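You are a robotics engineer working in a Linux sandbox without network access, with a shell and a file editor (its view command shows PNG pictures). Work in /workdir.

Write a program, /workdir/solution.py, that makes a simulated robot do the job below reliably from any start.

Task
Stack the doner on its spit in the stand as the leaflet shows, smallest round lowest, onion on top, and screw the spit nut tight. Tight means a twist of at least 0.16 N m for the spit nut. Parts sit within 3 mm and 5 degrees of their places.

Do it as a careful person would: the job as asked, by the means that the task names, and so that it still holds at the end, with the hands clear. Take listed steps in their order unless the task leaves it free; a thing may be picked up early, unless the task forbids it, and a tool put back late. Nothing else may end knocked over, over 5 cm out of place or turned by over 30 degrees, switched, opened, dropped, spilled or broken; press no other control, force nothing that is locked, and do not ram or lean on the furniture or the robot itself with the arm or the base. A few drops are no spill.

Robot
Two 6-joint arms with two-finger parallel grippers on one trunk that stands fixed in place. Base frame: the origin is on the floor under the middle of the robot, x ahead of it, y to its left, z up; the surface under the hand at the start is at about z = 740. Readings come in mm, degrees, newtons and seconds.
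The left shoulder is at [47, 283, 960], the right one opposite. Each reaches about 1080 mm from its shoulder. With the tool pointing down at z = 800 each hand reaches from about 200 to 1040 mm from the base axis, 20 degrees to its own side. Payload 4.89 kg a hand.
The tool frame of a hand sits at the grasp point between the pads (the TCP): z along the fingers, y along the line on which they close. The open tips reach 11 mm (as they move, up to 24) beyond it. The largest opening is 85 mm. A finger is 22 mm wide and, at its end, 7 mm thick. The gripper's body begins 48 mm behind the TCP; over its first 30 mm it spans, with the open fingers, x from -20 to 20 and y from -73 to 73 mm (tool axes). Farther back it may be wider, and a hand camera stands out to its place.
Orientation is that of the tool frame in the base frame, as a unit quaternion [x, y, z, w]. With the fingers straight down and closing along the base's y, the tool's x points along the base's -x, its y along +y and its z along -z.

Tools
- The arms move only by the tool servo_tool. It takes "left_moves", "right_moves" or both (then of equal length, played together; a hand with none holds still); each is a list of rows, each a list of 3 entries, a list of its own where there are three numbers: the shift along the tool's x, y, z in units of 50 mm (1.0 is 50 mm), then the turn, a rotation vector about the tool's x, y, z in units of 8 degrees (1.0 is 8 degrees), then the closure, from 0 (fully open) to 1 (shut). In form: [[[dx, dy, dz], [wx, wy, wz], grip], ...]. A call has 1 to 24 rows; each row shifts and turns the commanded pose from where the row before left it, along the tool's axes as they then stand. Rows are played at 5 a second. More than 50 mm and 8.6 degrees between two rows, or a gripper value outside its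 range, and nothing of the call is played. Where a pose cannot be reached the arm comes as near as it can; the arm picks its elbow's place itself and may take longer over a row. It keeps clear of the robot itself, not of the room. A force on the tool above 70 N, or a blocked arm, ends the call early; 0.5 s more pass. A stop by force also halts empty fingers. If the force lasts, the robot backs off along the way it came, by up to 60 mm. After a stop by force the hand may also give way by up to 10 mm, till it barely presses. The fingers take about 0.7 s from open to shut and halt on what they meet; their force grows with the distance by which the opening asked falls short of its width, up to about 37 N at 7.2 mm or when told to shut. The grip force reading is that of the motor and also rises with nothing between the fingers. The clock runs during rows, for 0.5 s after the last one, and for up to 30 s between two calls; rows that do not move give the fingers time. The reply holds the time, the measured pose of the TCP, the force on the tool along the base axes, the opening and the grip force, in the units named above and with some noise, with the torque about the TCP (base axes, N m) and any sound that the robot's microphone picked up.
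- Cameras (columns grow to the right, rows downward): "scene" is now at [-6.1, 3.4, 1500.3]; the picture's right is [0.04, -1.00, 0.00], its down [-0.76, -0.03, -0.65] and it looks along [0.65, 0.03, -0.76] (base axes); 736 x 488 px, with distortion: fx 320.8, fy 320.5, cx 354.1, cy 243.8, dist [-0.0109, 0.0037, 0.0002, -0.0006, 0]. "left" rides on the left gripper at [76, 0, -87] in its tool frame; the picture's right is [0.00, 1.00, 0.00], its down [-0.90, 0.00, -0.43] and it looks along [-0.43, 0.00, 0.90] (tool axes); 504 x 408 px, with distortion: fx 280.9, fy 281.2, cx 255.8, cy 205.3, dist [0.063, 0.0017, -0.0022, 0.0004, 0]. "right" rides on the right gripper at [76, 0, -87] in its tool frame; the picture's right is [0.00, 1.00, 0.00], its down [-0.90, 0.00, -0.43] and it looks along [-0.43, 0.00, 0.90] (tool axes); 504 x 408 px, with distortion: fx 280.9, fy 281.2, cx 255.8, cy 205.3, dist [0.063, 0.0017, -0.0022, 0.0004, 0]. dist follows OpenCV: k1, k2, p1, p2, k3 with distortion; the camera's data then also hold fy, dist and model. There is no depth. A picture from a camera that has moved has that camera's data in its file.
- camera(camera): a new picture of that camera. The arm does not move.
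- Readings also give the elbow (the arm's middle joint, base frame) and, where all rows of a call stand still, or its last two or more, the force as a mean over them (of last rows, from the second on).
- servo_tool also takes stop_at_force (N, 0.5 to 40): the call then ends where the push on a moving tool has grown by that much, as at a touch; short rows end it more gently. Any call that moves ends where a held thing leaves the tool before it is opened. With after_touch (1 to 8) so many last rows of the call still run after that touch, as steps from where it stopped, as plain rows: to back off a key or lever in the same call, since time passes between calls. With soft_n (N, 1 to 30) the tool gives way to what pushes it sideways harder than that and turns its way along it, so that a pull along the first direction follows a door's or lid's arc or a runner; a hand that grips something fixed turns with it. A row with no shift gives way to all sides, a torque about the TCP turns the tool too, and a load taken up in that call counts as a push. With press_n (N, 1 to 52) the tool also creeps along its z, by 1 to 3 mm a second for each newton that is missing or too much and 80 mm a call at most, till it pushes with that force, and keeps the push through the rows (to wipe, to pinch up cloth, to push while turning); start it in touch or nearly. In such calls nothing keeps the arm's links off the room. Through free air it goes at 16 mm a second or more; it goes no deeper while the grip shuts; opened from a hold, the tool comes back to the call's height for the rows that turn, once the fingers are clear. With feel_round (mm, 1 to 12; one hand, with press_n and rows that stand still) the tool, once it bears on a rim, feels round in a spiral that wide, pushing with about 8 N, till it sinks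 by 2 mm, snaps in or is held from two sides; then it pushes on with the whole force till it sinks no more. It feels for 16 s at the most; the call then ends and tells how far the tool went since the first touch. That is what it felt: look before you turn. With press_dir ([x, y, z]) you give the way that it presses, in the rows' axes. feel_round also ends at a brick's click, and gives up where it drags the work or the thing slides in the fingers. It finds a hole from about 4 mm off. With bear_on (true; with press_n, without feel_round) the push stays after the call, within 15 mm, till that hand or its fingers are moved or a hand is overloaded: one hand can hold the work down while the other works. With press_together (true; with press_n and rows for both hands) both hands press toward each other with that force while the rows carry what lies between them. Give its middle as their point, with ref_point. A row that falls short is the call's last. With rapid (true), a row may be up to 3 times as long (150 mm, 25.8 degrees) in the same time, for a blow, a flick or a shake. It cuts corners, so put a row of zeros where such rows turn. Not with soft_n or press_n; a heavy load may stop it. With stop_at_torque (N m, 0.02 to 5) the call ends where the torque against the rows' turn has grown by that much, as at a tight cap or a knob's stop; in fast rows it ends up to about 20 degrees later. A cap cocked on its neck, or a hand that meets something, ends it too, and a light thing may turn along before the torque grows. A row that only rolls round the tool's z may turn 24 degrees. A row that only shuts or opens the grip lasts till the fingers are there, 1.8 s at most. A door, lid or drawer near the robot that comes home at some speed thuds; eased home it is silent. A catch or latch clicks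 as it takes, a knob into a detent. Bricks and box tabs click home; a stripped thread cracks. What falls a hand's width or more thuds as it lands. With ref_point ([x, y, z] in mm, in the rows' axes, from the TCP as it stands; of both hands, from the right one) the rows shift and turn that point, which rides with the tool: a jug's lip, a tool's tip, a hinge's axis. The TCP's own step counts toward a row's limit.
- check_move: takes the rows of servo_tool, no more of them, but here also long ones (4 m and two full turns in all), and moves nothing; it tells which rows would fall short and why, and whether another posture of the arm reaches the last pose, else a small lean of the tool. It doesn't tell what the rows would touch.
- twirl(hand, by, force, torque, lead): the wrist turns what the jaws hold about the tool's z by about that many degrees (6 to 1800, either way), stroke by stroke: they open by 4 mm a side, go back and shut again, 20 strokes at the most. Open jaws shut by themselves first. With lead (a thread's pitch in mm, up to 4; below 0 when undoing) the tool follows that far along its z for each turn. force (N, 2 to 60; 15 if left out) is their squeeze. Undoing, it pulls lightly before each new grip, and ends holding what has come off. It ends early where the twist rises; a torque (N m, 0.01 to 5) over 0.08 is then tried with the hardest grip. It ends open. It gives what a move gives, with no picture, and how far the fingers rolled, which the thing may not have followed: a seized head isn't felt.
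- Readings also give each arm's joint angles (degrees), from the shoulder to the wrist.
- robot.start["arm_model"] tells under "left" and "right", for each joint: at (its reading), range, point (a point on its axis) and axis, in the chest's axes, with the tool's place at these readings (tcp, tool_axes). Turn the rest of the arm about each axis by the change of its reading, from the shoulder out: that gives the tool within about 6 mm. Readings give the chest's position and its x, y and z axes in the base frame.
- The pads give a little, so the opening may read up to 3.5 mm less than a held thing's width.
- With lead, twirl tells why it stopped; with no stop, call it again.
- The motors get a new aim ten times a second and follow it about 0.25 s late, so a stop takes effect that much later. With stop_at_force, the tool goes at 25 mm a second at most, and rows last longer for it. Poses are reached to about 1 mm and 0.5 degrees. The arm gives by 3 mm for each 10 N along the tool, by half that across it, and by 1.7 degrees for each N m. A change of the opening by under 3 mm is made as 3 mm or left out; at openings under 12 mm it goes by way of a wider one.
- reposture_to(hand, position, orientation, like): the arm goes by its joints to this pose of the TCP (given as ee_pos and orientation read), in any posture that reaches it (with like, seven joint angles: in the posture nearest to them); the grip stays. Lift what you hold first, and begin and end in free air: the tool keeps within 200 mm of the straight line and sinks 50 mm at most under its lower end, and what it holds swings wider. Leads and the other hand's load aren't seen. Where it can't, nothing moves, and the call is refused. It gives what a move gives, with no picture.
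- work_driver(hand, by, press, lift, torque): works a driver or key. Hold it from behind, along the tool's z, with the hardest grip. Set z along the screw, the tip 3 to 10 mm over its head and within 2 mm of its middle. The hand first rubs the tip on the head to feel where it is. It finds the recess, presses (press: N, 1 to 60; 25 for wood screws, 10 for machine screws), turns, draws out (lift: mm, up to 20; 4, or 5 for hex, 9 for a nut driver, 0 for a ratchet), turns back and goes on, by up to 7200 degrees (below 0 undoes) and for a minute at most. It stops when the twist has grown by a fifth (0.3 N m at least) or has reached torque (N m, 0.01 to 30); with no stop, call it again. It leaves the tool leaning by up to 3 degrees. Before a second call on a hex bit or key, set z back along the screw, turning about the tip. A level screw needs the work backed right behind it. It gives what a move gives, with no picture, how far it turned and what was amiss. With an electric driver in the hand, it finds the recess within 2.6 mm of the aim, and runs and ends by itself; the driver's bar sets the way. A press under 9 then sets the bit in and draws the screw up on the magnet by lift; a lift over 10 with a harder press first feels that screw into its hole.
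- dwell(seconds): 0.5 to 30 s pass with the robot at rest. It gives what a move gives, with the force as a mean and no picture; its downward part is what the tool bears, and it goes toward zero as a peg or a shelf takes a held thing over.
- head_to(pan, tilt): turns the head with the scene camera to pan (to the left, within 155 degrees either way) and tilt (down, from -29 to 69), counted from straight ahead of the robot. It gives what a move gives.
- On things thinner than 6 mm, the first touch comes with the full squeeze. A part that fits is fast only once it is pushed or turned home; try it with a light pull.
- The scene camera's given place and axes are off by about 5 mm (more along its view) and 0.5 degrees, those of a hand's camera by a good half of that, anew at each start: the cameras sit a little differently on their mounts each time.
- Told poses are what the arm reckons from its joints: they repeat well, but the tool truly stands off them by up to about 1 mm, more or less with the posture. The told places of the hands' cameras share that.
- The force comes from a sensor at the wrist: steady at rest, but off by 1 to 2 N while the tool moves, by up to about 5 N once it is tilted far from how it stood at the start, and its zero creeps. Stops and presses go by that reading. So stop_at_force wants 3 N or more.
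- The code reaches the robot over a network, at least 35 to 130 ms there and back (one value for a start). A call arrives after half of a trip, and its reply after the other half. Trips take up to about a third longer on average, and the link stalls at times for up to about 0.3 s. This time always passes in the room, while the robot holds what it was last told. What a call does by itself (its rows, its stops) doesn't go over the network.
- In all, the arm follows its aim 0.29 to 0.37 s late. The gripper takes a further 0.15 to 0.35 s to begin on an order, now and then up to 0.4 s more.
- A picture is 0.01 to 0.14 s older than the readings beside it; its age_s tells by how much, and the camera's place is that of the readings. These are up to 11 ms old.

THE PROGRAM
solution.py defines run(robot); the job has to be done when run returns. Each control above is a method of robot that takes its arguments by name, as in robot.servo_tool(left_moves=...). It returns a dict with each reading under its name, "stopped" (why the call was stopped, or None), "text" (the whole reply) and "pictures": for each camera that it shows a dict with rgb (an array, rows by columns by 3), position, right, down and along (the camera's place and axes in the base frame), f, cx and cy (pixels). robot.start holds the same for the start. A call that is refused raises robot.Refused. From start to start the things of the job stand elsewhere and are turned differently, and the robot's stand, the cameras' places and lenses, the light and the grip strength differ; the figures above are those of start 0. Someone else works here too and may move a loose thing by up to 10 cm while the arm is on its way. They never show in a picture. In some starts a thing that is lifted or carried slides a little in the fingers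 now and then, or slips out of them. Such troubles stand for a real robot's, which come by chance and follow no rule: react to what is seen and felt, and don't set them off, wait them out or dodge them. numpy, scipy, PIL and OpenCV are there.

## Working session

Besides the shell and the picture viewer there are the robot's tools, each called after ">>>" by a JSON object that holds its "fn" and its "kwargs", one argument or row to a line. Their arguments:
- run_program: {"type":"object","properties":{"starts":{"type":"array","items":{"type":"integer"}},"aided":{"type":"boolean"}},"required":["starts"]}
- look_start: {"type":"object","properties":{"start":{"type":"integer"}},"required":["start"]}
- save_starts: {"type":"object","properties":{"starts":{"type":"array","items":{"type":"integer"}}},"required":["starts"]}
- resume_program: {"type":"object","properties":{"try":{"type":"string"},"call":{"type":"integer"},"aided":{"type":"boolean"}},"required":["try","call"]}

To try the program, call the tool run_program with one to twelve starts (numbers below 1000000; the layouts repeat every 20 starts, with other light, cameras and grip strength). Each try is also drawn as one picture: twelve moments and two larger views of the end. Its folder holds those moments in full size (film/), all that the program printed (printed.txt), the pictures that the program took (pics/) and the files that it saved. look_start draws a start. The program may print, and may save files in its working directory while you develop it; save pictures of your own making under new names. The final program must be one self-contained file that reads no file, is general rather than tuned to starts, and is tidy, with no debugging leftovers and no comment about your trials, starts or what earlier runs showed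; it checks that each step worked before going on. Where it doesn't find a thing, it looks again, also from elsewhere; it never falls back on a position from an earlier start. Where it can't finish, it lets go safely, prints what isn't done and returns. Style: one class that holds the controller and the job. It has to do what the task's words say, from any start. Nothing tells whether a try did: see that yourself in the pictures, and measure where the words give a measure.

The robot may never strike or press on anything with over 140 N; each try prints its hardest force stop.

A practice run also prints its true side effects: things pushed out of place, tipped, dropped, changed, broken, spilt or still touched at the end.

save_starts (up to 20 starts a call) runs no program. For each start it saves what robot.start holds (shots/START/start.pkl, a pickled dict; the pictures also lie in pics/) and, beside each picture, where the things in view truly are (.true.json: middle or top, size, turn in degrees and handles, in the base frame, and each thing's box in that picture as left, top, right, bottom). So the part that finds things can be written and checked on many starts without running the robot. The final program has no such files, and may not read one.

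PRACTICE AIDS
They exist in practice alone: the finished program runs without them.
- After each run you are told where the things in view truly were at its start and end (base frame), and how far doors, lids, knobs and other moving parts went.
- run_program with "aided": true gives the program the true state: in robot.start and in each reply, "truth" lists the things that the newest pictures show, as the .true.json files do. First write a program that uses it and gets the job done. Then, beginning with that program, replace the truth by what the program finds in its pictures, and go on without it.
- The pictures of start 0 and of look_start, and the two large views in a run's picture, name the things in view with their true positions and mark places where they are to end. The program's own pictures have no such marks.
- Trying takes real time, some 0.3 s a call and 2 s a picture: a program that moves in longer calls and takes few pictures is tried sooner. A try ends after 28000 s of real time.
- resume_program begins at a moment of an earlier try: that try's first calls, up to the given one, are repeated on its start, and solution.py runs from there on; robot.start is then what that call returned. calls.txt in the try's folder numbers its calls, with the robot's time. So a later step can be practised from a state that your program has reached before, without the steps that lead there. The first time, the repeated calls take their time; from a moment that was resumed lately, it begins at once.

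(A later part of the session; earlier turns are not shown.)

```bash
cd /workdir; sed -n 330,700p solution.py
```

```text
            self.rest(hand)
            if abs(self.now[hand + "_width"] - before) < 0.3:
                break

    def holds(self, hand):
        width = self.now[hand + "_width"]
        return width > max(self.opening[hand] + 1.2, 2.0) and self.now[hand + "_finger_force"] > 2

    def let_go(self, hand, opening):
        self.held[hand] = None
        self.grip(hand, opening)

    def waiting_pose(self, hand, flipped):
        return self.at(-170, SIDE[hand] * 380, TRAVEL + 20), self.tool(0, 55, 180) if flipped else self.tool(0, 0)

    def slack(self, hand, at, axes):
        return arm_at(hand, self.flipped[hand], at, axes)[0]

    def above(self, hand, at, axes):
        """The pose over this one at which the hand travels clear of everything, set aside if that is out of reach."""
        top = np.r_[at[:2], max(at[2], TABLE + TRAVEL)]
        tops = top + sorted(grid((195, 15), (195, 15), 0), key=np.linalg.norm)
        return next((point for point in tops if self.slack(hand, point, axes) > 4), top), axes

    def rise(self, hand):
        return self.above(hand, *self.aim[hand])

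    def travel(self, hand, at, axes, **options):
        """Goes up, across and down to a pose."""
        self.move(hand, self.rise(hand), self.above(hand, at, axes), (at, axes), **options)

    def descend(self, hand, at, axes, force):
        """Goes up and across, and feels its way down to a pose. Tells whether it met something."""
        self.move(hand, self.rise(hand), self.above(hand, at, axes))
        return self.move(hand, (at, axes), settle=True, stop_at_force=force)

    def park(self, hand):
        at, axes = self.waiting_pose(hand, self.flipped[hand])
        if np.linalg.norm(at - self.aim[hand][0]) > 3:
            self.move(hand, self.rise(hand), (at, axes))

    def set_wrist(self, hand, flipped):
        """Flipped, the wrist rides above the tool, so that the tool can be level just over the table."""
        if self.flipped[hand] != flipped:
            self.park(hand)
            at, axes = self.waiting_pose(hand, flipped)
            like = list(self.now[hand + "_joint angles"])
            like[4:] = (-10, -90, 0) if flipped else (100, 90, 0)
            orientation = Rotation.from_matrix(axes).as_quat().tolist()
            for position in at + np.outer((0, 25, 50, 75), X + Z):
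                with suppress(self.robot.Refused):
                    self.now = self.robot.reposture_to(hand=hand, position=position.tolist(),
                                                       orientation=orientation, like=like)
                    break
            self.aim[hand] = self.pose(hand)
            self.flipped[hand] = self.now[hand + "_joint angles"][5] < 0
            if self.flipped[hand] != flipped:
                raise RuntimeError(f"the {hand} wrist did not turn over")

    # ------------------------------------------------------------------ seeing

    def look(self, camera):
        return self.make_view(camera, self.robot.camera(camera=camera)["pictures"][camera])

    def viewpoint(self, hand, target, heading, pitch, roll, distance):
        """The pose that has the target in the middle of the picture, drawn toward the shoulder if out of reach."""
        for k in range(12):
            axes = self.tool(heading - 4 * k * SIDE[hand], pitch + 3 * k, roll)
            at = target - axes @ (CAMERA_AT + (distance + 12 * k) * CAMERA_ALONG)
            if self.slack(hand, at, axes) > 8:
                break
        return at, axes

    def look_at(self, hand, target, *attitude):
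        self.move(hand, self.viewpoint(hand, target, *attitude), settle=True)
        return self.look(hand)

    def make_view(self, camera, shot):
        view = SimpleNamespace(
            camera=camera, rgb=cv2.GaussianBlur((shot["rgb"] * self.white[camera]).astype(np.float32), (0, 0), 0.7),
            told=(np.array(shot["position"], float), np.array([shot["right"], shot["down"], shot["along"]], float)),
            focal=np.array([shot["f"], shot.get("fy", shot["f"])]), centre=np.array([shot["cx"], shot["cy"]]),
            dist=np.array(shot.get("dist", np.zeros(5)), float), masks={})
        self.remount(view, self.mount[camera])
        view.hidden = np.zeros(view.rgb.shape[:2], np.uint8)
        for hand in SIDE:
            at, axes = self.pose(hand)
            solids = finger_solids(self.now[hand + "_width"])
            if hand != camera:
                solids += [lathe((42, -80), (42, -290)), CAMERA_BODY]
            for solid in solids:
                points = solid @ axes.T + at
                if ((points - view.at) @ view.axes[2]).min() > 5:
                    view.hidden |= self.paint(view, [points])
        view.hidden = cv2.dilate(view.hidden, square(5))
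        view.hidden[[0, 1, 2, -3, -2, -1]] = view.hidden[:, [0, 1, 2, -3, -2, -1]] = 1
        return view

    @staticmethod
    def remount(view, mount):
        """Corrects the camera's told place by a shift and a turn in its own axes."""
        view.at, view.axes = view.told[0] + mount[:3] @ view.told[1], turn(mount[3:]).T @ view.told[1]

    @staticmethod
    def project(view, points):
        c = (points - view.at) @ view.axes.T
        x, y = np.moveaxis(c[..., :2] / np.maximum(c[..., 2:], 1), -1, 0)
        k1, k2, p1, p2, k3 = view.dist
        r = np.minimum(x * x + y * y, 3)
        return np.stack([x * k + 2 * p1 * x * y + p2 * (r + 2 * x * x),
                         y * k + p1 * (r + 2 * y * y) + 2 * p2 * x * y], -1) * view.focal + view.centre

    @staticmethod
    def on_level(view, pixels, height):
        """Where the rays of these pixels meet the level at that height over the table."""
        ideal = (np.array(pixels, float).reshape(-1, 1, 2) - view.centre) / view.focal
        ideal = cv2.undistortPoints(ideal, np.eye(3), view.dist).reshape(-1, 2)
        rays = np.c_[ideal, np.ones(len(ideal))] @ view.axes
        return view.at + rays * ((TABLE + height - view.at[2]) / np.minimum(rays[:, 2:], -1e-3))

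    @staticmethod
    def sample(image, pixels, outside=0):
        rows, columns = image.shape[:2]
        u, v = np.moveaxis(np.rint(pixels).astype(int), -1, 0)
        values = image[np.clip(v, 0, rows - 1), np.clip(u, 0, columns - 1)]
        values[(u < 0) | (u >= columns) | (v < 0) | (v >= rows)] = outside
        return values

    def paint(self, view, solids):
        """The pixels that convex solids, given in the base frame, cover."""
        image = np.zeros(view.rgb.shape[:2], np.uint8)
        for points in solids:
            pixels = np.clip(self.project(view, points), -2000, 2000).astype(np.float32)
            cv2.fillConvexPoly(image, np.rint(cv2.convexHull(pixels) * 16).astype(np.int32), 1, shift=4)
        return image

    def cover(self, view, part):
        return self.paint(view, [solid @ part.axes.T + part.at for solid in part.solids])

    @staticmethod
    def mask(view, colour):
        """The pixels of a colour: that of a part, green for the table or grey for metal and paper."""
        if colour not in view.masks:
            hue, saturation, value = cv2.split(cv2.cvtColor(view.rgb, cv2.COLOR_RGB2HSV))
            green = (hue > 75) & (hue < 170) & (saturation > 0.15)
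            light = np.median(value[green]) if green.any() else value.mean()
            if colour == "green":
                found = green
            elif colour == "grey":
                found = ~green & (saturation < 0.3) & (value > 0.6 * light)
            elif colour == "black":
                found = (saturation < 0.4) & (value < np.where(green, 0.5, 0.6) * light)
            else:
                low, high, least = HUES[colour]
                found = ((hue - low) % 360 < high - low) & (saturation > least) & (value > 0.2 * light)
            view.masks[colour] = cv2.morphologyEx(found.astype(np.uint8), cv2.MORPH_CLOSE, square(3))
        return view.masks[colour]

    def outline(self, view, part, marks=False):
        """Visible points of a part's outline: in its own frame, as pixels, their outward normals and their weights."""
        found = []
        facing = unit(view.at - part.at) @ part.axes[:, 2]
        marks = [ring for ring in part.marks if marks and facing * np.sign(ring[0, 2]) > 0.4]
        for index, solid in enumerate(part.solids + marks):
            world = solid @ part.axes.T + part.at
            c = (world - view.at) @ view.axes.T
            ideal = (1000 * c[:, :2] / np.maximum(c[:, 2:], 1)).astype(np.float32)
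            ring = cv2.convexHull(ideal, returnPoints=False)[:, 0]
            start, side = solid[ring], solid[np.roll(ring, -1)] - solid[ring]
            corners = self.project(view, world[ring])
            lengths = np.clip(np.linalg.norm(np.roll(corners, -1, 0) - corners, axis=1), 1e-6, 600)
            ends = np.r_[0, np.cumsum(lengths)]
            along = np.arange(0, ends[-1], 2.0)
            k = np.searchsorted(ends, along, "right") - 1
            points = start[k] + side[k] * ((along - ends[k]) / lengths[k])[:, None]
            pixels = self.project(view, points @ part.axes.T + part.at)
            ahead = unit(self.project(view, (points + 0.01 * side[k]) @ part.axes.T + part.at) - pixels)
            hidden = view.hidden
            if index < len(part.solids) > 1:
                hidden = hidden | self.paint(view, [s @ part.axes.T + part.at for s in part.solids if s is not solid])
            keep = (self.sample(hidden, pixels, 1) == 0) & (points @ part.axes[2] + part.at[2] > TABLE + part.sunk)
            weights = np.full(keep.sum(), part.trust if index < len(part.solids) else 1.0)
            found.append((points[keep], pixels[keep], np.c_[ahead[:, 1], -ahead[:, 0]][keep], weights))
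        return [np.concatenate(column) for column in zip(*found)]

    @staticmethod
    def edges(view, pixels, normals, reach):
        """For each pixel, the offset along its normal to the clearest edge nearby, and that edge's strength."""
        if not len(pixels):
            return np.zeros(0), np.zeros(0)
        offsets = np.arange(-reach - 2, reach + 2.01, 0.5)
        taps = (pixels[:, None] + offsets[:, None] * normals[:, None]).astype(np.float32)
        profile = cv2.remap(view.rgb, taps[..., 0], taps[..., 1], cv2.INTER_LINEAR, borderMode=cv2.BORDER_REPLICATE)
        slope, offsets = np.linalg.norm(profile[:, :-4] - profile[:, 4:], axis=2), offsets[2:-2]
        k = np.argmax((slope * np.exp(-0.5 * (offsets / (1.2 * reach)) ** 2))[:, 2:-2], 1) + 2
        each = np.arange(len(k))
        k += (slope[each, k + 1] > slope[each, k]).astype(int) - (slope[each, k - 1] > slope[each, k])
        a, b, c = slope[each, k - 1], slope[each, k], slope[each, k + 1]
        return offsets[k] + 0.5 * np.clip((a - c) / (2 * np.minimum(a - 2 * b + c, -1e-6)), -1, 1), b

    def sweep(self, views, part, frame, offsets):
        """Moves the part to the best of many offsets (shift and turn, in the frame's axes). Gives its score."""
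        ats = part.at + offsets[:, :3] @ frame.T
        turns = Rotation.from_rotvec(offsets[:, 3:] @ frame.T, degrees=True).as_matrix() @ part.axes
        score, total = np.zeros(len(offsets)), 1e-6
        for view in views:
            points, _, normals, _ = (column[::2] for column in self.outline(view, part))
            weights = 1 / (np.abs(normals @ normals.T) ** 8).sum(1) ** 0.7
            pixels = self.project(view, points @ turns.transpose(0, 2, 1) + ats[:, None])
            inner, outer = pixels - 1.5 * normals, pixels + 1.5 * normals
            contrast = np.linalg.norm(self.sample(view.rgb, inner) - self.sample(view.rgb, outer), axis=2)
            gain = np.minimum(contrast / 25, 1)
            if part.colour:
                mask = self.mask(view, part.colour)
                gain = (gain + self.sample(mask, inner - 2 * normals) + 1 - self.sample(mask, outer)) / 3
            score += np.where(self.sample(view.hidden, pixels, 1), 0.5 if part.colour else 0.3, gain) @ weights
            total += weights.sum()
        best = np.argmax(score)
        part.at, part.axes = ats[best], turns[best]
        return score[best] / total

    def match_edges(self, view, part, reach, bias=0.0):
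        """Pairs the part's outline with the nearest clear edges. Also tells which points are on theirs already."""
        points, pixels, normals, weights = self.outline(view, part, marks=True)
        offset, strength = self.edges(view, pixels + bias, normals, reach)
        goal, clear = pixels + bias + offset[:, None] * normals, strength > 6
        return (view, points, goal, normals, weights * clear), clear & (abs(offset) < 1.5 / weights ** 0.3)

    def gaps(self, match, at, axes, bias=0.0):
        view, points, goal, normals, weights = match
        gaps = ((self.project(view, points @ axes.T + at) + bias - goal) * normals).sum(1)
        return 0.5 * np.arcsinh(weights * gaps / 0.5)

    def fit(self, views, part, frame, freedom):
        """Fits the part's outline to the edges. Freedom is the likely error in shift and turn along the frame's
        axes; of several pictures each may be off by a pixel. Gives the share of the outline that lies on an edge."""
        at, axes, doubt = part.at, part.axes, 0.7 if len(views) > 1 else 0.0

        def place(values):
            offset = values[:6] * freedom
            part.at, part.axes = at + frame @ offset[:3], turn(frame @ offset[3:]) @ axes
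            return doubt * values[6:].reshape(-1, 2)

        def misses(values):
            return np.concatenate([self.gaps(match, part.at, part.axes, bias)
                                   for bias, match in zip(place(values), matches)] + [values])

        values = np.zeros(6 + 2 * len(views))
        for reach in (4, 3, 2.5, 2.5):
            biases = place(values)
            matches, close = zip(*(self.match_edges(view, part, reach, bias) for view, bias in zip(views, biases)))
            values = least_squares(misses, values, max_nfev=12).x
        place(values)
        close = np.concatenate(close)
        return close.sum() / max(len(close), 20)

    @staticmethod
    def blobs(view, mask, least):
        """Each patch of a mask as its pixels and their middle."""
        mask = cv2.morphologyEx(mask & (1 - view.hidden), cv2.MORPH_OPEN, square(3))
        count, labels, stats, middles = cv2.connectedComponentsWithStats(mask)
        return [(labels == i, middles[i]) for i in range(1, count) if stats[i, cv2.CC_STAT_AREA] >= least]

    def overlap(self, view, part, blob):
        cover = (cv2.erode(self.cover(view, part), square(3)) > 0) & (view.hidden == 0)
        return (cover & blob).sum() / max((cover | blob).sum(), 1)

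    def find_slab(self, view, middle, reach, size, margin, angles):
        """Finds a grey rectangle with green table all round it. Gives its score, middle and turn."""
        cell = 4.0
        spots = grid((reach, cell), (reach, cell), 0).reshape(int(2 * reach / cell) + 1, -1, 3)
        inner = tuple(int(s / cell) | 1 for s in size[::-1])
        gap, outer = (tuple(n + 2 * int(m / cell) for n in inner) for m in (margin, margin + 12))
        best = (-1.0, middle, 0.0)
        for angle in angles:
            points = spots @ turn(Z * angle).T + middle
            pixels = self.project(view, points)
            grey, green = (self.sample(self.mask(view, c) & (1 - view.hidden), pixels).astype(np.float32)
                           for c in ("grey", "green"))
            ring = cv2.boxFilter(green, -1, outer, normalize=False) - cv2.boxFilter(green, -1, gap, normalize=False)
            score = cv2.blur(grey, inner) * (ring / (np.prod(outer) - np.prod(gap))) ** 2
            score = cv2.GaussianBlur(score, (0, 0), 1)
            peak = np.unravel_index(np.argmax(score), score.shape)
            if score[peak] > best[0]:
                best = (float(score[peak]), points[peak], float(angle))
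        return best

    # ------------------------------------------------------------------ finding things

    def scene_views(self):
        """Pictures of the head camera: as it stands, then turned to other sides."""
        yield self.look("scene")
        pan, tilt = self.now["head pan, tilt"]
        for other in (pan - 20, pan + 20, pan):
            self.robot.head_to(pan=other, tilt=tilt)
            self.now = self.robot.dwell(seconds=0.5)
            yield self.look("scene")

    def stand_in(self, view):
        """The stand's base plate as this picture shows it, or None."""
        if view.camera == "scene":
            search = (self.on_level(view, view.centre, STAND_TOP)[0], 560, (150, 150), 8, np.arange(-44, 45, 4))
        else:
            search = (self.at(0, 0, STAND_TOP), 160, (150, 150), 8, self.yaw + np.arange(-4, 5, 2))
        score, at, yaw = self.find_slab(view, *search)
        stand = make_part("stand", None, [box((-STAND_HALF, -STAND_HALF, 0), (STAND_HALF, STAND_HALF, 0))], 0, 0, 0)
        stand.at, stand.axes = at, turn(Z * yaw)
        self.sweep([view], stand, np.eye(3), grid((6, 2), (6, 2), 0, 0, 0, (3, 1.5)))
        if score < 0.2 or self.fit([view], stand, np.eye(3), (5, 5, 0 if view.camera == "scene" else 4, 0, 0, 3)) < 0.4:
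            return None
        if view.camera not in self.balanced:
            colour = np.median(view.rgb[self.cover(view, stand) > 0], axis=0)
            self.white[view.camera] = colour.mean() / colour
            self.balanced.add(view.camera)
        return stand

    def find_stand(self):
        for view in self.scene_views():
            stand = self.stand_in(view)
            if stand:
                self.origin, self.yaw = np.r_[stand.at[:2], TABLE], turn_vector(stand.axes)[2]
                return
        raise RuntimeError("the stand is not in sight")

    def calibrate(self, hand, attitudes):
        """Views the stand from several sides and solves for its place and for the camera's on its mount."""
        views = []
        self.move(hand, self.rise(hand), (self.at(-120, SIDE[hand] * 60, TRAVEL), self.aim[hand][1]))
        for attitude in attitudes:
            view = self.look_at(hand, self.at(0, 0, 20), *attitude)
            stand = self.stand_in(view)
            if stand:
                views.append((view, stand))
                self.origin, self.yaw = np.r_[stand.at[:2], TABLE], turn_vector(stand.axes)[2]
        self.park(hand)
        if len(views) < 3:
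            raise RuntimeError(f"the {hand} camera does not see the stand")
        return self.solve_mount(hand, views)

    def solve_mount(self, hand, views):
        def misses(values):
            for view, _ in views:
                self.remount(view, values[3:])
            gaps = [self.gaps(match, np.r_[values[:2], TABLE + STAND_TOP], turn(Z * values[2])) for match in matches]
            return np.concatenate(gaps + [values[3:6] / 3, values[6:] / 0.3])

        values = np.r_[self.origin[:2], self.yaw, np.zeros(6)]
        for _ in range(3):
            matches = [self.match_edges(view, stand, 2)[0] for view, stand in views]
            values = least_squares(misses, values).x
            for _, stand in views:
                stand.at, stand.axes = np.r_[values[:2], TABLE + STAND_TOP], turn(Z * values[2])
        self.mount[hand] = values[3:]
        return values[:3]

    def find_rounds(self, view):
        """Matches each patch of meat with the round that would look as long, standing in a rack beside the stand."""
        frame = turn(Z * self.yaw)
        for colour in ("lamb", "chicken"):
            for blob, middle in self.blobs(view, self.mask(view, colour), 400):
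                for part in self.rounds:
                    at = self.on_level(view, middle, RACK_FLOOR + part.radius)[0]
                    if part.colour != colour or abs(self.in_stand_frame(at)[0]) > 130:
                        continue
                    guess = placed(part, at, frame @ turn(X * 90), sunk=RACK_WALL)
                    self.sweep([view], guess, frame, grid((12, 2), (8, 1), 0, 0, 0, 0))
                    self.fit([view], guess, frame, (4, 4, 0, 0, 0, 0))
                    lengths = blob.any(1).sum() + 3, self.cover(view, guess).any(1).sum()
                    match = min(lengths) / max(lengths)
                    if match > max(0.93, part.match) and self.overlap(view, guess, blob) > 0.55:
```

```bash
cd /workdir; sed -n 700,1100p solution.py
```

```text
                    if match > max(0.93, part.match) and self.overlap(view, guess, blob) > 0.55:
                        part.at, part.axes, part.match = guess.at, guess.axes, match

    def find_plate(self, views):
        """Tries the free slots next to the rounds for the plate."""
        frame, found = turn(Z * self.yaw), [part for part in self.rounds if part.match]
        for part in found:
            for side in (-1, 1):
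                at = np.r_[(part.at + side * SLOT_PITCH * frame[:, 1])[:2], TABLE + RACK_FLOOR + self.plate.radius]
                if min(np.linalg.norm((at - other.at)[:2]) for other in found) > SLOT_PITCH / 2:
                    guess = placed(self.plate, at, part.axes, sunk=RACK_WALL)
                    score = self.sweep(views, guess, frame, grid((1, 1), (3, 1), 0, 0, 0, 0))
                    if score > max(0.5, self.plate.match):
                        self.plate.at, self.plate.axes, self.plate.match = guess.at, guess.axes, score

    def survey_racks(self):
        """Looks at both sides of the stand until the plate and all rounds are found."""
        views, discs = [], [self.plate, *self.rounds]
        for y, slant in ((280, 20), (220, 10), (340, 30)):
            for hand, side in SIDE.items():
                attitude = (slant + 25, 180) if self.flipped[hand] else (slant - 25, 0)
                views.append(self.look_at(hand, self.at(-30, side * y, 60), 0, *attitude, 300))
                self.find_rounds(views[-1])
            self.find_plate(views)
            if all(part.match for part in discs):
                break
        for part in discs:
            if part.match:
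                part.slot = part.at, part.axes
                foot = np.r_[part.at[:2], TABLE]
                self.fixtures += [(foot, turn(Z * self.yaw), half) for half in ((60, 42, 4), (46, 22, 37))]

    def note_rest(self):
        """Notes the spit's rest under the spit as it lies."""
        along = unit(self.spit.axes[:, 2] * (1, 1, 0))
        foot, frame = np.r_[(self.spit.at - 11 * along)[:2], TABLE], np.c_[np.cross(along, Z), along, Z]
        self.fixtures += [(foot + y * along, frame, half)
                          for y, half in ((0, (17, 90, 4)), (-78, (15, 7, 36)), (78, (15, 7, 36)))]

    def furniture(self):
        stand = (STAND_HALF, STAND_HALF, STAND_TOP), (18, 18, SOCKET_TOP)
        return self.fixtures + [(self.origin, turn(Z * self.yaw), half) for half in stand]

    def spit_in(self, view):
        """The spit as it would lie on its rest in this picture, both ways round, if anything looks like it."""
        score, at, angle = self.find_slab(view, self.at(-130, 0, 20), 280, (24, 190), 20, np.arange(-90, 90, 5))
        guesses = []
        for way in (0, 180):
            frame = turn(Z * (angle + way))
            guess = placed(self.spit, np.r_[at[:2], TABLE + SPIT_ON_REST], frame @ turn(X * 90))
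            self.sweep([view], guess, frame, grid((14, 2), (24, 3), 0, 0, 0, (4.5, 1.5)))
            self.fit([view], guess, guess.axes, (3, 1, 3, 0, 2, 0))
            guesses.append(guess)
        return guesses if score > 0.5 else []

    def evidence(self, view, part, at):
        """For each pixel: 1 where it has the part's colour and no known thing explains it, -1 on the bare table.
        Also gives the pixels that have the colour of the part's foot."""
        scale = view.focal[0] / np.linalg.norm(at - view.at)
        own, foot = self.mask(view, part.colour or "grey"), None
        known = [solid @ other.axes.T + other.at for other in self.parts for solid in other.solids
                 if other is not part and other.match and other.colour == part.colour]
        if not part.colour:
            known += [box(np.negative(half), half) @ axes.T + middle for middle, axes, half in self.furniture()]
        known = cv2.dilate(self.paint(view, known), square(5))
        known |= cv2.morphologyEx(own, cv2.MORPH_OPEN, square(scale * (2 * part.radius + 6)))
        if part.foot:
            near = cv2.morphologyEx(own, cv2.MORPH_DILATE if part is self.nut else cv2.MORPH_CLOSE, square(scale * 34))
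            foot = self.mask(view, part.foot[0]) & near
            own = own | foot
        gain = np.where(own, 1.0 - known, np.where(self.mask(view, "green"), -1.0, -0.2))
        return np.where(view.hidden, 0, gain).astype(np.float32), foot

    def table_in(self, view):
        """The outline of what this picture shows of the table top, in the stand's frame."""
        green = cv2.morphologyEx(self.mask(view, "green"), cv2.MORPH_OPEN, square(9))
        points = self.in_stand_frame(self.on_level(view, np.r_[np.argwhere(green)[::7, ::-1], [view.centre]], 0))
        return cv2.convexHull(np.clip(points[:, :2], (-450, -680), (300, 680)).astype(np.float32))

    def patches(self, view, part):
        """Places on the table where this picture has a patch that may be the part, the likeliest first."""
        found, level = [], min(part.height, part.radius) / 2
        mask = (self.evidence(view, part, self.on_level(view, view.centre, level)[0])[0] > 0).astype(np.uint8)
        table = self.table_in(view)
        for blob, middle in self.blobs(view, mask, 20):
            at = self.on_level(view, middle, level)[0]
            x, y, _ = self.in_stand_frame(at)
            area = blob.sum() * (np.linalg.norm(at - view.at) / view.focal[0]) ** 2
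            fill = area / (12 * part.height if part is self.spit else 2.5 * part.radius ** 2)
            around = cv2.dilate(blob.astype(np.uint8), square(11)) > blob | view.hidden
            green = self.mask(view, "green")[around].sum() / max(around.sum(), 1)
            if cv2.pointPolygonTest(table, (x, y), True) > 15 and 0.08 < fill < 2.5 and (green > 0.1 or part.hole):
                away = 0 if part.at is None else np.linalg.norm((at - part.at)[:2])
                found.append((abs(np.log(fill)) - green + min(away / 200, 1.5), at))
        return [at for _, at in sorted(found, key=lambda entry: entry[0])]

    def fill(self, views, evidence, part, ats, frames, blur):
        """How well the part at each of many poses fills the evidence, blurred that much."""
        world, scores = part.points @ frames.transpose(0, 2, 1) + ats[:, None], np.zeros(len(ats))
        for view, (gain, foot) in zip(views, evidence):
            soft = cv2.GaussianBlur(cv2.dilate(gain, square(1.5 * blur)), (0, 0), blur / 3)
            scores += self.sample(soft, self.project(view, world)).mean(1)
            if part.foot:
                ring = self.project(view, part.foot[1][::9] @ frames.transpose(0, 2, 1) + ats[:, None])
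                facing = np.clip(3 * (unit(ats - view.at) * frames[..., 2]).sum(1), 0, 1)
                scores += 0.2 * facing * (2 * self.sample(foot, ring).mean(1) - 1)
        return scores / len(views)

    def swarm(self, views, evidence, part, at):
        """The pose near a place that best fills the evidence, found by a shrinking swarm of guesses."""
        middle = np.r_[at[:2], max(at[2], TABLE + 0.7 * part.radius)]
        ats = self.random.normal(middle, (35, 35, 0.4 * part.radius), (3000, 3))
        ups = unit(self.random.normal(0, (1, 1, 0.1 if part is self.spit else 1), (3000, 3)))
        for blur in np.geomspace(min(part.size / 5, 14), 0.8, 14):
            frames = frames_along(ups)
            ats[:, 2] = np.maximum(ats[:, 2], TABLE - (frames[:, 2] @ part.points.T).min(1))
            best = np.tile(np.argsort(-self.fill(views, evidence, part, ats, frames, blur))[:60], 12)
            found = placed(part, ats[best[0]], frames[best[0]])
            ats = ats[best] + self.random.normal(0, blur, (len(best), 3))
            ups = unit(ups[best] + self.random.normal(0, 1.5 * blur / part.size, (len(best), 3)))
        return found

    def settle(self, views, evidence, guess):
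        """Settles a rough pose on the edges. Gives its match: how well edges and colours then agree."""
        tilt, spin = 80 / guess.size, 10 if guess.name == "nut" else 0
        for size in (4, 3, 2, 1.2):
            if guess.name == "spit":
                self.sweep(views, guess, guess.axes, grid(0, 0, (8 * size, size / 2), 0, 0, 0))
            offsets = self.random.normal(0, size, (500, 6)) * (1, 1, 1, tilt, tilt, spin)
            contrast = self.sweep(views, guess, guess.axes, np.r_[np.zeros((1, 6)), offsets])
        share = self.fit(views, guess, guess.axes, (2, 2, 2, 3, 3, spin / 2))
        fill = self.fill(views, evidence, guess, guess.at[None], guess.axes[None], 1.0)[0]
        guess.match = (contrast + share + 0.5 * fill) / 2.5
        return guess.match

    def views_around(self, part, at):
        """Pictures of a place from all sides, with what known things hide of it marked as hidden."""
        hand, views = self.nearer_hand(at), []
        self.park(OTHER[hand])
        self.set_wrist(hand, False)
        self.opening[hand] = OPEN
        obstacles = self.obstacles(part, at) + [(at, np.eye(3), (part.size + 40, 2 * part.radius))]
        for heading, pitch in ((-130, 0), (-60, 6), (0, 15), (60, 6), (130, 0)):
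            heading += self.random.uniform(-5, 5) * min(self.failures, 4)
            poses = [(0.04 * farther + 0.2 * more, self.tool(heading * (1 - more / 25), pitch + more), farther)
                     for more in (0, 8, 16, 24) for farther in range(0, 200, 40)]
            best = self.clearest(hand, obstacles, [
                option(cost, at - axes @ (CAMERA_AT + (200 + part.size + farther) * CAMERA_ALONG), axes, OPEN)
                for cost, axes, farther in poses], margin=20)
            if best.gap > 0:
                self.travel(hand, best.at, best.axes, settle=True)
                views.append(self.look(hand))
        discs = [other for other in (self.plate, *self.rounds) if other is not part and other.match]
        for view, disc in product(views, discs):
            if np.prod((np.array([view.at, at]) - disc.at) @ disc.axes[:, 2]) < 0:
                view.hidden |= self.cover(view, disc)
        return views

    def pose_in(self, views, part, at):
        """The pose of the part near a place that suits these pictures best."""
        evidence = [self.evidence(view, part, at) for view in views]
        guesses = [self.swarm(views, evidence, part, at) for _ in range(3)]
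        if part is self.spit:
            guesses += [placed(part, guess.at, guess.axes @ turn(X * 180)) for guess in guesses]
            guesses += self.spit_in(views[len(views) // 2])
        if part.slot and np.linalg.norm((part.slot[0] - at)[:2]) < 120:
            guesses.append(placed(part, *part.slot, sunk=RACK_WALL))
        best = max(guesses, key=lambda guess: self.settle(views, evidence, guess))
        if part is self.spit:
            best = max(rolled(best), key=lambda guess: self.settle(views, evidence, guess))
        up = best.axes[:, 2] * np.sign(best.axes[2, 2])
        if lean(up) < (12 if part.foot else 3) and best.at[2] < TABLE + part.height / 2 + 3:
            best.at, best.axes = np.r_[best.at[:2], TABLE + part.height / 2], swing(up, Z) @ best.axes
        return best

    def sightings(self, part):
        """Places worth a closer look: by the head camera, where the part was last, then by the hands' cameras."""
        for hand in SIDE:
            self.park(hand)
        view = self.look("scene")
        places = self.patches(view, part)[:4]
        if part.at is not None:
            if self.done and np.linalg.norm((part.at - self.origin)[:2]) < 100:
                places.insert(1, np.r_[part.at[:2], TABLE + self.seat(part)])
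            places.insert(1 if part.colour else 0, np.r_[part.at[:2], TABLE + part.radius / 2])
        elif part is self.spit:
            places = [guess.at for guess in self.spit_in(view)] + places
        yield from places
        for hand, side in SIDE.items():
            for x, y in ((-170, 150), (-170, 450), (20, 450), (20, 150)):
                self.park(OTHER[hand])
                self.set_wrist(hand, False)
                self.travel(hand, *self.viewpoint(hand, self.at(x, side * y, 0), 0, 0, 0, 450), settle=True)
                yield from self.patches(self.look(hand), part)[:2]

    def locate(self, part):
        """Finds a part wherever and however it lies. A doubtful match counts only once other places give no better."""
        for _ in range(2):
            tried, best = [], placed(part, self.origin, part.axes, match=0.0)
            for at in self.sightings(part):
                if any(np.linalg.norm(at - other) < 45 for other in tried):
                    continue
                views = self.views_around(part, at)
                if len(views) > 1:
                    best = max(best, self.pose_in(views, part, at), key=lambda guess: guess.match)
                if best.match > max(0.66 - 0.02 * len(tried), 0.58):
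                    part.at, part.axes, part.match = best.at, best.axes, best.match
                    return
                tried.append(at)
        raise LookupError(f"the {part.name} is nowhere in sight")

    def confirm(self, view, part):
        """The loose part as a close picture shows it near its noted place, with how well it matches."""
        guesses = rolled(part) if part is self.spit else [placed(part, part.at, part.axes)]
        for guess in guesses:
            self.sweep([view], guess, np.eye(3), grid((5, 1), (5, 1), 0, 0, 0, 0))
            guess.match = self.fit([view], guess, np.eye(3), (2, 2, 0, 0, 0, 10 if part is self.nut else 0))
        return max(guesses, key=lambda guess: guess.match)

    def seat(self, part):
        """The height of a part's middle in the finished stack."""
        if part is self.spit:
            return SOCKET_FLOOR + SPIT_LENGTH / 2
        if part is self.nut:
            return NUT_DOWN
        below = self.parts[1:[other.name for other in self.parts].index(part.name)]
        return SOCKET_FLOOR + COLLAR[1] + sum(other.height for other in below) + part.height / 2

    def watch(self, hand, height=SPIT_TIP + 20):
        """Sets a free hand beside the stand, clear of the other's way, with its camera on the spit."""
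        self.set_wrist(hand, True)
        at, axes = self.viewpoint(hand, self.at(0, 0, height), -SIDE[hand] * 60, 72, 180, 280)
        if np.linalg.norm(at - self.aim[hand][0]) > 3:
            self.travel(hand, at, axes, settle=True)

    def measure_grasp(self, hand):
        """Finds with both hand cameras where the held part sits between the pads."""
        part, (at, axes) = self.held[hand], self.pose(hand)
        part.at, part.axes = at + axes @ part.in_hand[0], axes @ part.in_hand[1]
        views = [self.look(camera) for camera in SIDE]
        by_faces = abs(part.in_hand[1][1, 2]) > 0.9
        self.sweep(views, part, axes, grid((12, 1.5), 0, (12, 1.5), 0, 0 if by_faces else (12, 2), 0))
        if part is self.nut:
            self.sweep(views, part, part.axes, grid(0, 0, 0, 0, 0, (30, 5)))
        if self.fit(views, part, axes, (3, 0.5, 3, 1, 3, 4 if part is self.nut else 0.3)) > 0.3:
            part.in_hand = axes.T @ (part.at - at), axes.T @ part.axes

    def sits_on_stack(self, part, height):
        """Whether pictures from both hands show the part upright on the spit's axis, its middle at that height."""
        views = [self.look(camera) for camera in SIDE]
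        guess = placed(part, self.at(0, 0, height), turn(Z * self.yaw), sunk=SOCKET_TOP)
        if part is self.nut:
            self.sweep(views, guess, np.eye(3), grid(0, 0, 0, 0, 0, (30, 3)))
        share = self.fit(views, guess, np.eye(3), (2, 2, 2, 1.5, 1.5, 2 if part is self.nut else 0))
        off = guess.at - self.at(0, 0, height)
        if share < 0.55 or np.hypot(*off[:2]) > 4.5 or abs(off[2]) > 4.5 or lean(guess.axes[:, 2]) > 5:
            return False
        part.at, part.axes, part.match = guess.at, guess.axes, share
        return True


    # ------------------------------------------------------------------ choosing poses

    def obstacles(self, part, at, placing=False):
        """What a hand has to keep clear of as it reaches for the part at a place, or sets it on the stack."""
        frame = turn(Z * self.yaw)
        found = self.furniture() + [TRUNK, (self.origin - 500 * Z, frame, (2000, 2000, 500))]
        if self.spit in self.done and not placing:
            found.append((self.origin, frame, (9, SPIT_TIP)))
        found += [(thing.at, thing.axes, (thing.radius, thing.height / 2)) for thing in self.parts[1:]
                  if thing is not part and thing.match and not (placing and thing in self.done)]
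        x, y, _ = self.in_stand_frame(at)
        leaflet = self.at(np.clip(x + part.radius + 20, STAND_HALF, 220), y, 0)
        for swivel in (-15, 15):
            easel = frame @ turn(Z * swivel) @ turn(Y * 27)
            found.append((leaflet + easel @ (50, 0, 150), easel, (50, 300, 150)))
        return found

    @staticmethod
    def hand_balls(pose, rise):
        """Balls that cover a hand on its way down by that much and in to a pose, and which are fingertips."""
        offsets = np.r_[np.outer((0, 1 / 3, 2 / 3, 1), pose.run), pose.run + np.outer((0.15, 0.4, 0.7, 1), rise * Z)]
        stops = [(hand_points(round(pose.opening)), offset) for offset in offsets]
        stops.append((hand_points(round(pose.width)), 0))
        points = np.concatenate([points for points, _ in stops])
        path = np.concatenate([points[:, :3] @ pose.axes.T + pose.at + offset for points, offset in stops])
        return np.c_[path, points[:, 3]], points[:, 2] > 0

    def clearance(self, hand, pose, obstacles):
        """The least gap between the arm and the obstacles. Fingertips may come nearer to the ground."""
        near, far = (arm_at(hand, self.flipped[hand], pose.at + run, pose.axes) for run in (0, pose.run))
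        if min(near[0], far[0]) < 6:
            return -np.inf
        balls, tips = self.hand_balls(pose, max(TABLE + TRAVEL - (pose.at + pose.run)[2], 0))
        balls = np.r_[balls, near[1], far[1]]
        leeway = np.r_[1 + 5 * tips, np.ones(len(balls) - len(tips))]
        return min(((distance(balls[:, :3], (at, axes, half)) - balls[:, 3])
                    * (leeway if at[2] + half[-1] < TABLE + 7 else 1)).min() for at, axes, half in obstacles)

    def clearest(self, hand, obstacles, options, margin=0):
        """The option that best weighs its gap beyond the margin against its cost."""
        obstacles = obstacles + hand_boxes(*self.pose(OTHER[hand]), self.now[OTHER[hand] + "_width"])
        best = option(0, None, None, 0, gap=-np.inf, score=-np.inf)
        for pose in sorted(options, key=lambda pose: pose.cost):
            if best.score >= 17 - pose.cost:
                break
            pose.gap = self.clearance(hand, pose, obstacles) - margin
            pose.score = min(pose.gap, 12) + 0.2 * min(pose.gap, 25) + 3 * min(pose.gap, 0) - pose.cost
            best = max(best, pose, key=lambda pose: pose.score)
        return best

    def spit_grasps(self, part):
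        """Near the spit's middle, leaning so that the hand clears the table once the spit is upright."""
        along = part.axes[:, 2]
        across = unit(np.cross(Z, along))
        axes = tool_axes(across, -0.5 * along - 0.866 * np.cross(along, across))
        for shift, back in grid((30, 15), (6, 3)) + (0, 18):
            yield option(0.1 * abs(shift) + 1.5 * (back - 12), part.at + shift * along - back * axes[:, 2], axes, 40,
                         -60 * axes[:, 2], width=part.width, squeeze=part.squeeze, suits=True)

    def disc_grasps(self, part):
        """By the faces at the rim, or pinched between the rim and a finger's corner in the hole."""
        for angle, flip in grid((172.5, 15), (90, 180)):
            out, _, up = (part.axes @ turn(X * (flip + 90)) @ turn(Z * angle)).T
            yield option(0, part.at + (part.radius - part.bite) * out, tool_axes(up, -out), part.width + 16, 60 * out,
                         width=part.width, squeeze=part.squeeze, suits=True, leans=(0, 45, 90))
            mouth = part.at + part.height / 2 * up
            depth = np.clip(mouth[2] - TABLE - 0.8, 3, 6)
            inner = np.sqrt(part.hole ** 2 - depth ** 2)
            wall = part.radius - inner
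            corner = np.array([-11, 0, finger_solids(wall)[1][:, 2].max()])
            for side in (-1, 1):
                axes = tool_axes(side * out, -up) @ turn(Y * 45)
                yield option(0, mouth - depth * up + (inner + wall / 2) * out - axes @ corner, axes, wall + 10, 20 * up,
                             width=wall - 3, squeeze=wall - 11, suits=False, leans=(45,))

    def knob_grasps(self, hand, part):
        """Across the onion or the nut. Only those from its top side suit, and they lean if the spit is far away."""
        top = self.at(0, 0, SPIT_TIP + 70)
        slacks = {tilt: arm_at(hand, False, top, self.tool(-SIDE[hand] * 30, tilt, 120))[0] for tilt in (0, 10, 20)}
        least = min((tilt for tilt in slacks if slacks[tilt] > 12), default=30)
        for angle, tilt in grid((172.5, 15), (180, 10)):
            axes = part.axes @ DOWN @ turn(Z * angle) @ turn(Y * tilt)
            waist, back = (4.5, 11) if part.name == "nut" else (10 * abs(np.sin(np.radians(tilt))) - 7, 16)
            suits = least <= abs(tilt) <= 30
            cost = 0.2 * abs(tilt) if suits else 25
            for short in (0, 5, 10):
                at = part.at + waist * part.axes[:, 2] - (back + short) * axes[:, 2]
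                yield option(cost + 1.5 * short, at, axes, part.width + 16, -70 * axes[:, 2], width=part.width,
                             squeeze=part.squeeze, suits=suits, leans=(-90, -45, 0, 45, 90), short=short)

    def grasps(self, hand, part):
        if part.name == "spit":
            return self.spit_grasps(part)
        return self.disc_grasps(part) if part.hole else self.knob_grasps(hand, part)

    def best_grasp(self, hand, part):
        """The best grasp from above of a part as it lies. After failures others get their turn."""
        self.set_wrist(hand, False)
        options = [grasp for grasp in self.grasps(hand, part) if grasp.axes[2, 2] < -0.45 and grasp.run[2] > -15]
        for grasp in options:
            grasp.cost += 0.05 * lean(-grasp.axes[:, 2]) + 0.15 * max(35 - self.slack(hand, grasp.at, grasp.axes), 0)
            grasp.cost += self.random.uniform(0, 2 * max(self.failures - 1, 0))
        return self.clearest(hand, self.obstacles(part, part.at), options)

    def meetings(self, giver, point, grasps):
        """Pairs of poses, the easiest first, at which one hand holds the part at a point and the other takes it."""
        part, taker = self.held[giver], OTHER[giver]
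        from_side, pairs = self.tool(-SIDE[taker] * 60, 80)[:, 2], []
        way_out = 90 * unit(part.grasp.run) @ part.grasp.axes
        for roll, tilt in product(range(-150, 151, 15), part.grasp.leans):
            axes = self.tool(0, 0, roll) @ turn(Y * tilt)
            give = option(0, point - axes @ part.in_hand[0], axes, part.grasp.opening, axes @ way_out)
            slack = self.slack(giver, give.at, axes)
            for grasp in grasps if slack > 12 else ():
                take = option(0, give.at + axes @ grasp.at, axes @ grasp.axes, grasp.opening, 2 * axes @ grasp.run)
                facing = take.axes[:, 2] @ from_side
                if facing > 0.6:
                    ease = min(slack, self.slack(taker, take.at + take.run, take.axes), 30)
                    take.cost = grasp.cost - 0.6 * ease + 10 * SIDE[giver] * axes[1, 2] - 10 * facing
                    pairs.append({giver: give, taker: take})
        return sorted(pairs, key=lambda pair: pair[taker].cost)

    def plan_meeting(self, giver):
        """The poses of both hands at which the other can take the held part so that it suits the spit."""
        part, taker = self.held[giver], OTHER[giver]
        body, grasps = hand_boxes(np.zeros(3), np.eye(3), self.now[giver + "_width"]), []
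        for grasp in self.grasps(taker, placed(part, *part.in_hand)):
            if grasp.suits and (part.hole or not grasp.short):
                balls = self.hand_balls(grasp, 0)[0]
                gap = min((distance(balls[:, :3], solid) - balls[:, 3]).min() for solid in body)
                grasp.cost -= min(gap, 20) + 2 * min(gap, 8)
                grasps.append(grasp)
        grasps, obstacles = sorted(grasps, key=lambda grasp: grasp.cost)[:24], self.obstacles(part, self.origin)

        def possible(hand, pose):
            home = self.waiting_pose(hand, self.flipped[hand])
            return (self.clearance(hand, pose, obstacles) > 20
                    and self.passable(hand, self.aim[hand], (pose.at + pose.run, pose.axes))
                    and self.passable(hand, self.above(hand, pose.at + pose.run * (hand == giver), pose.axes), home))
```

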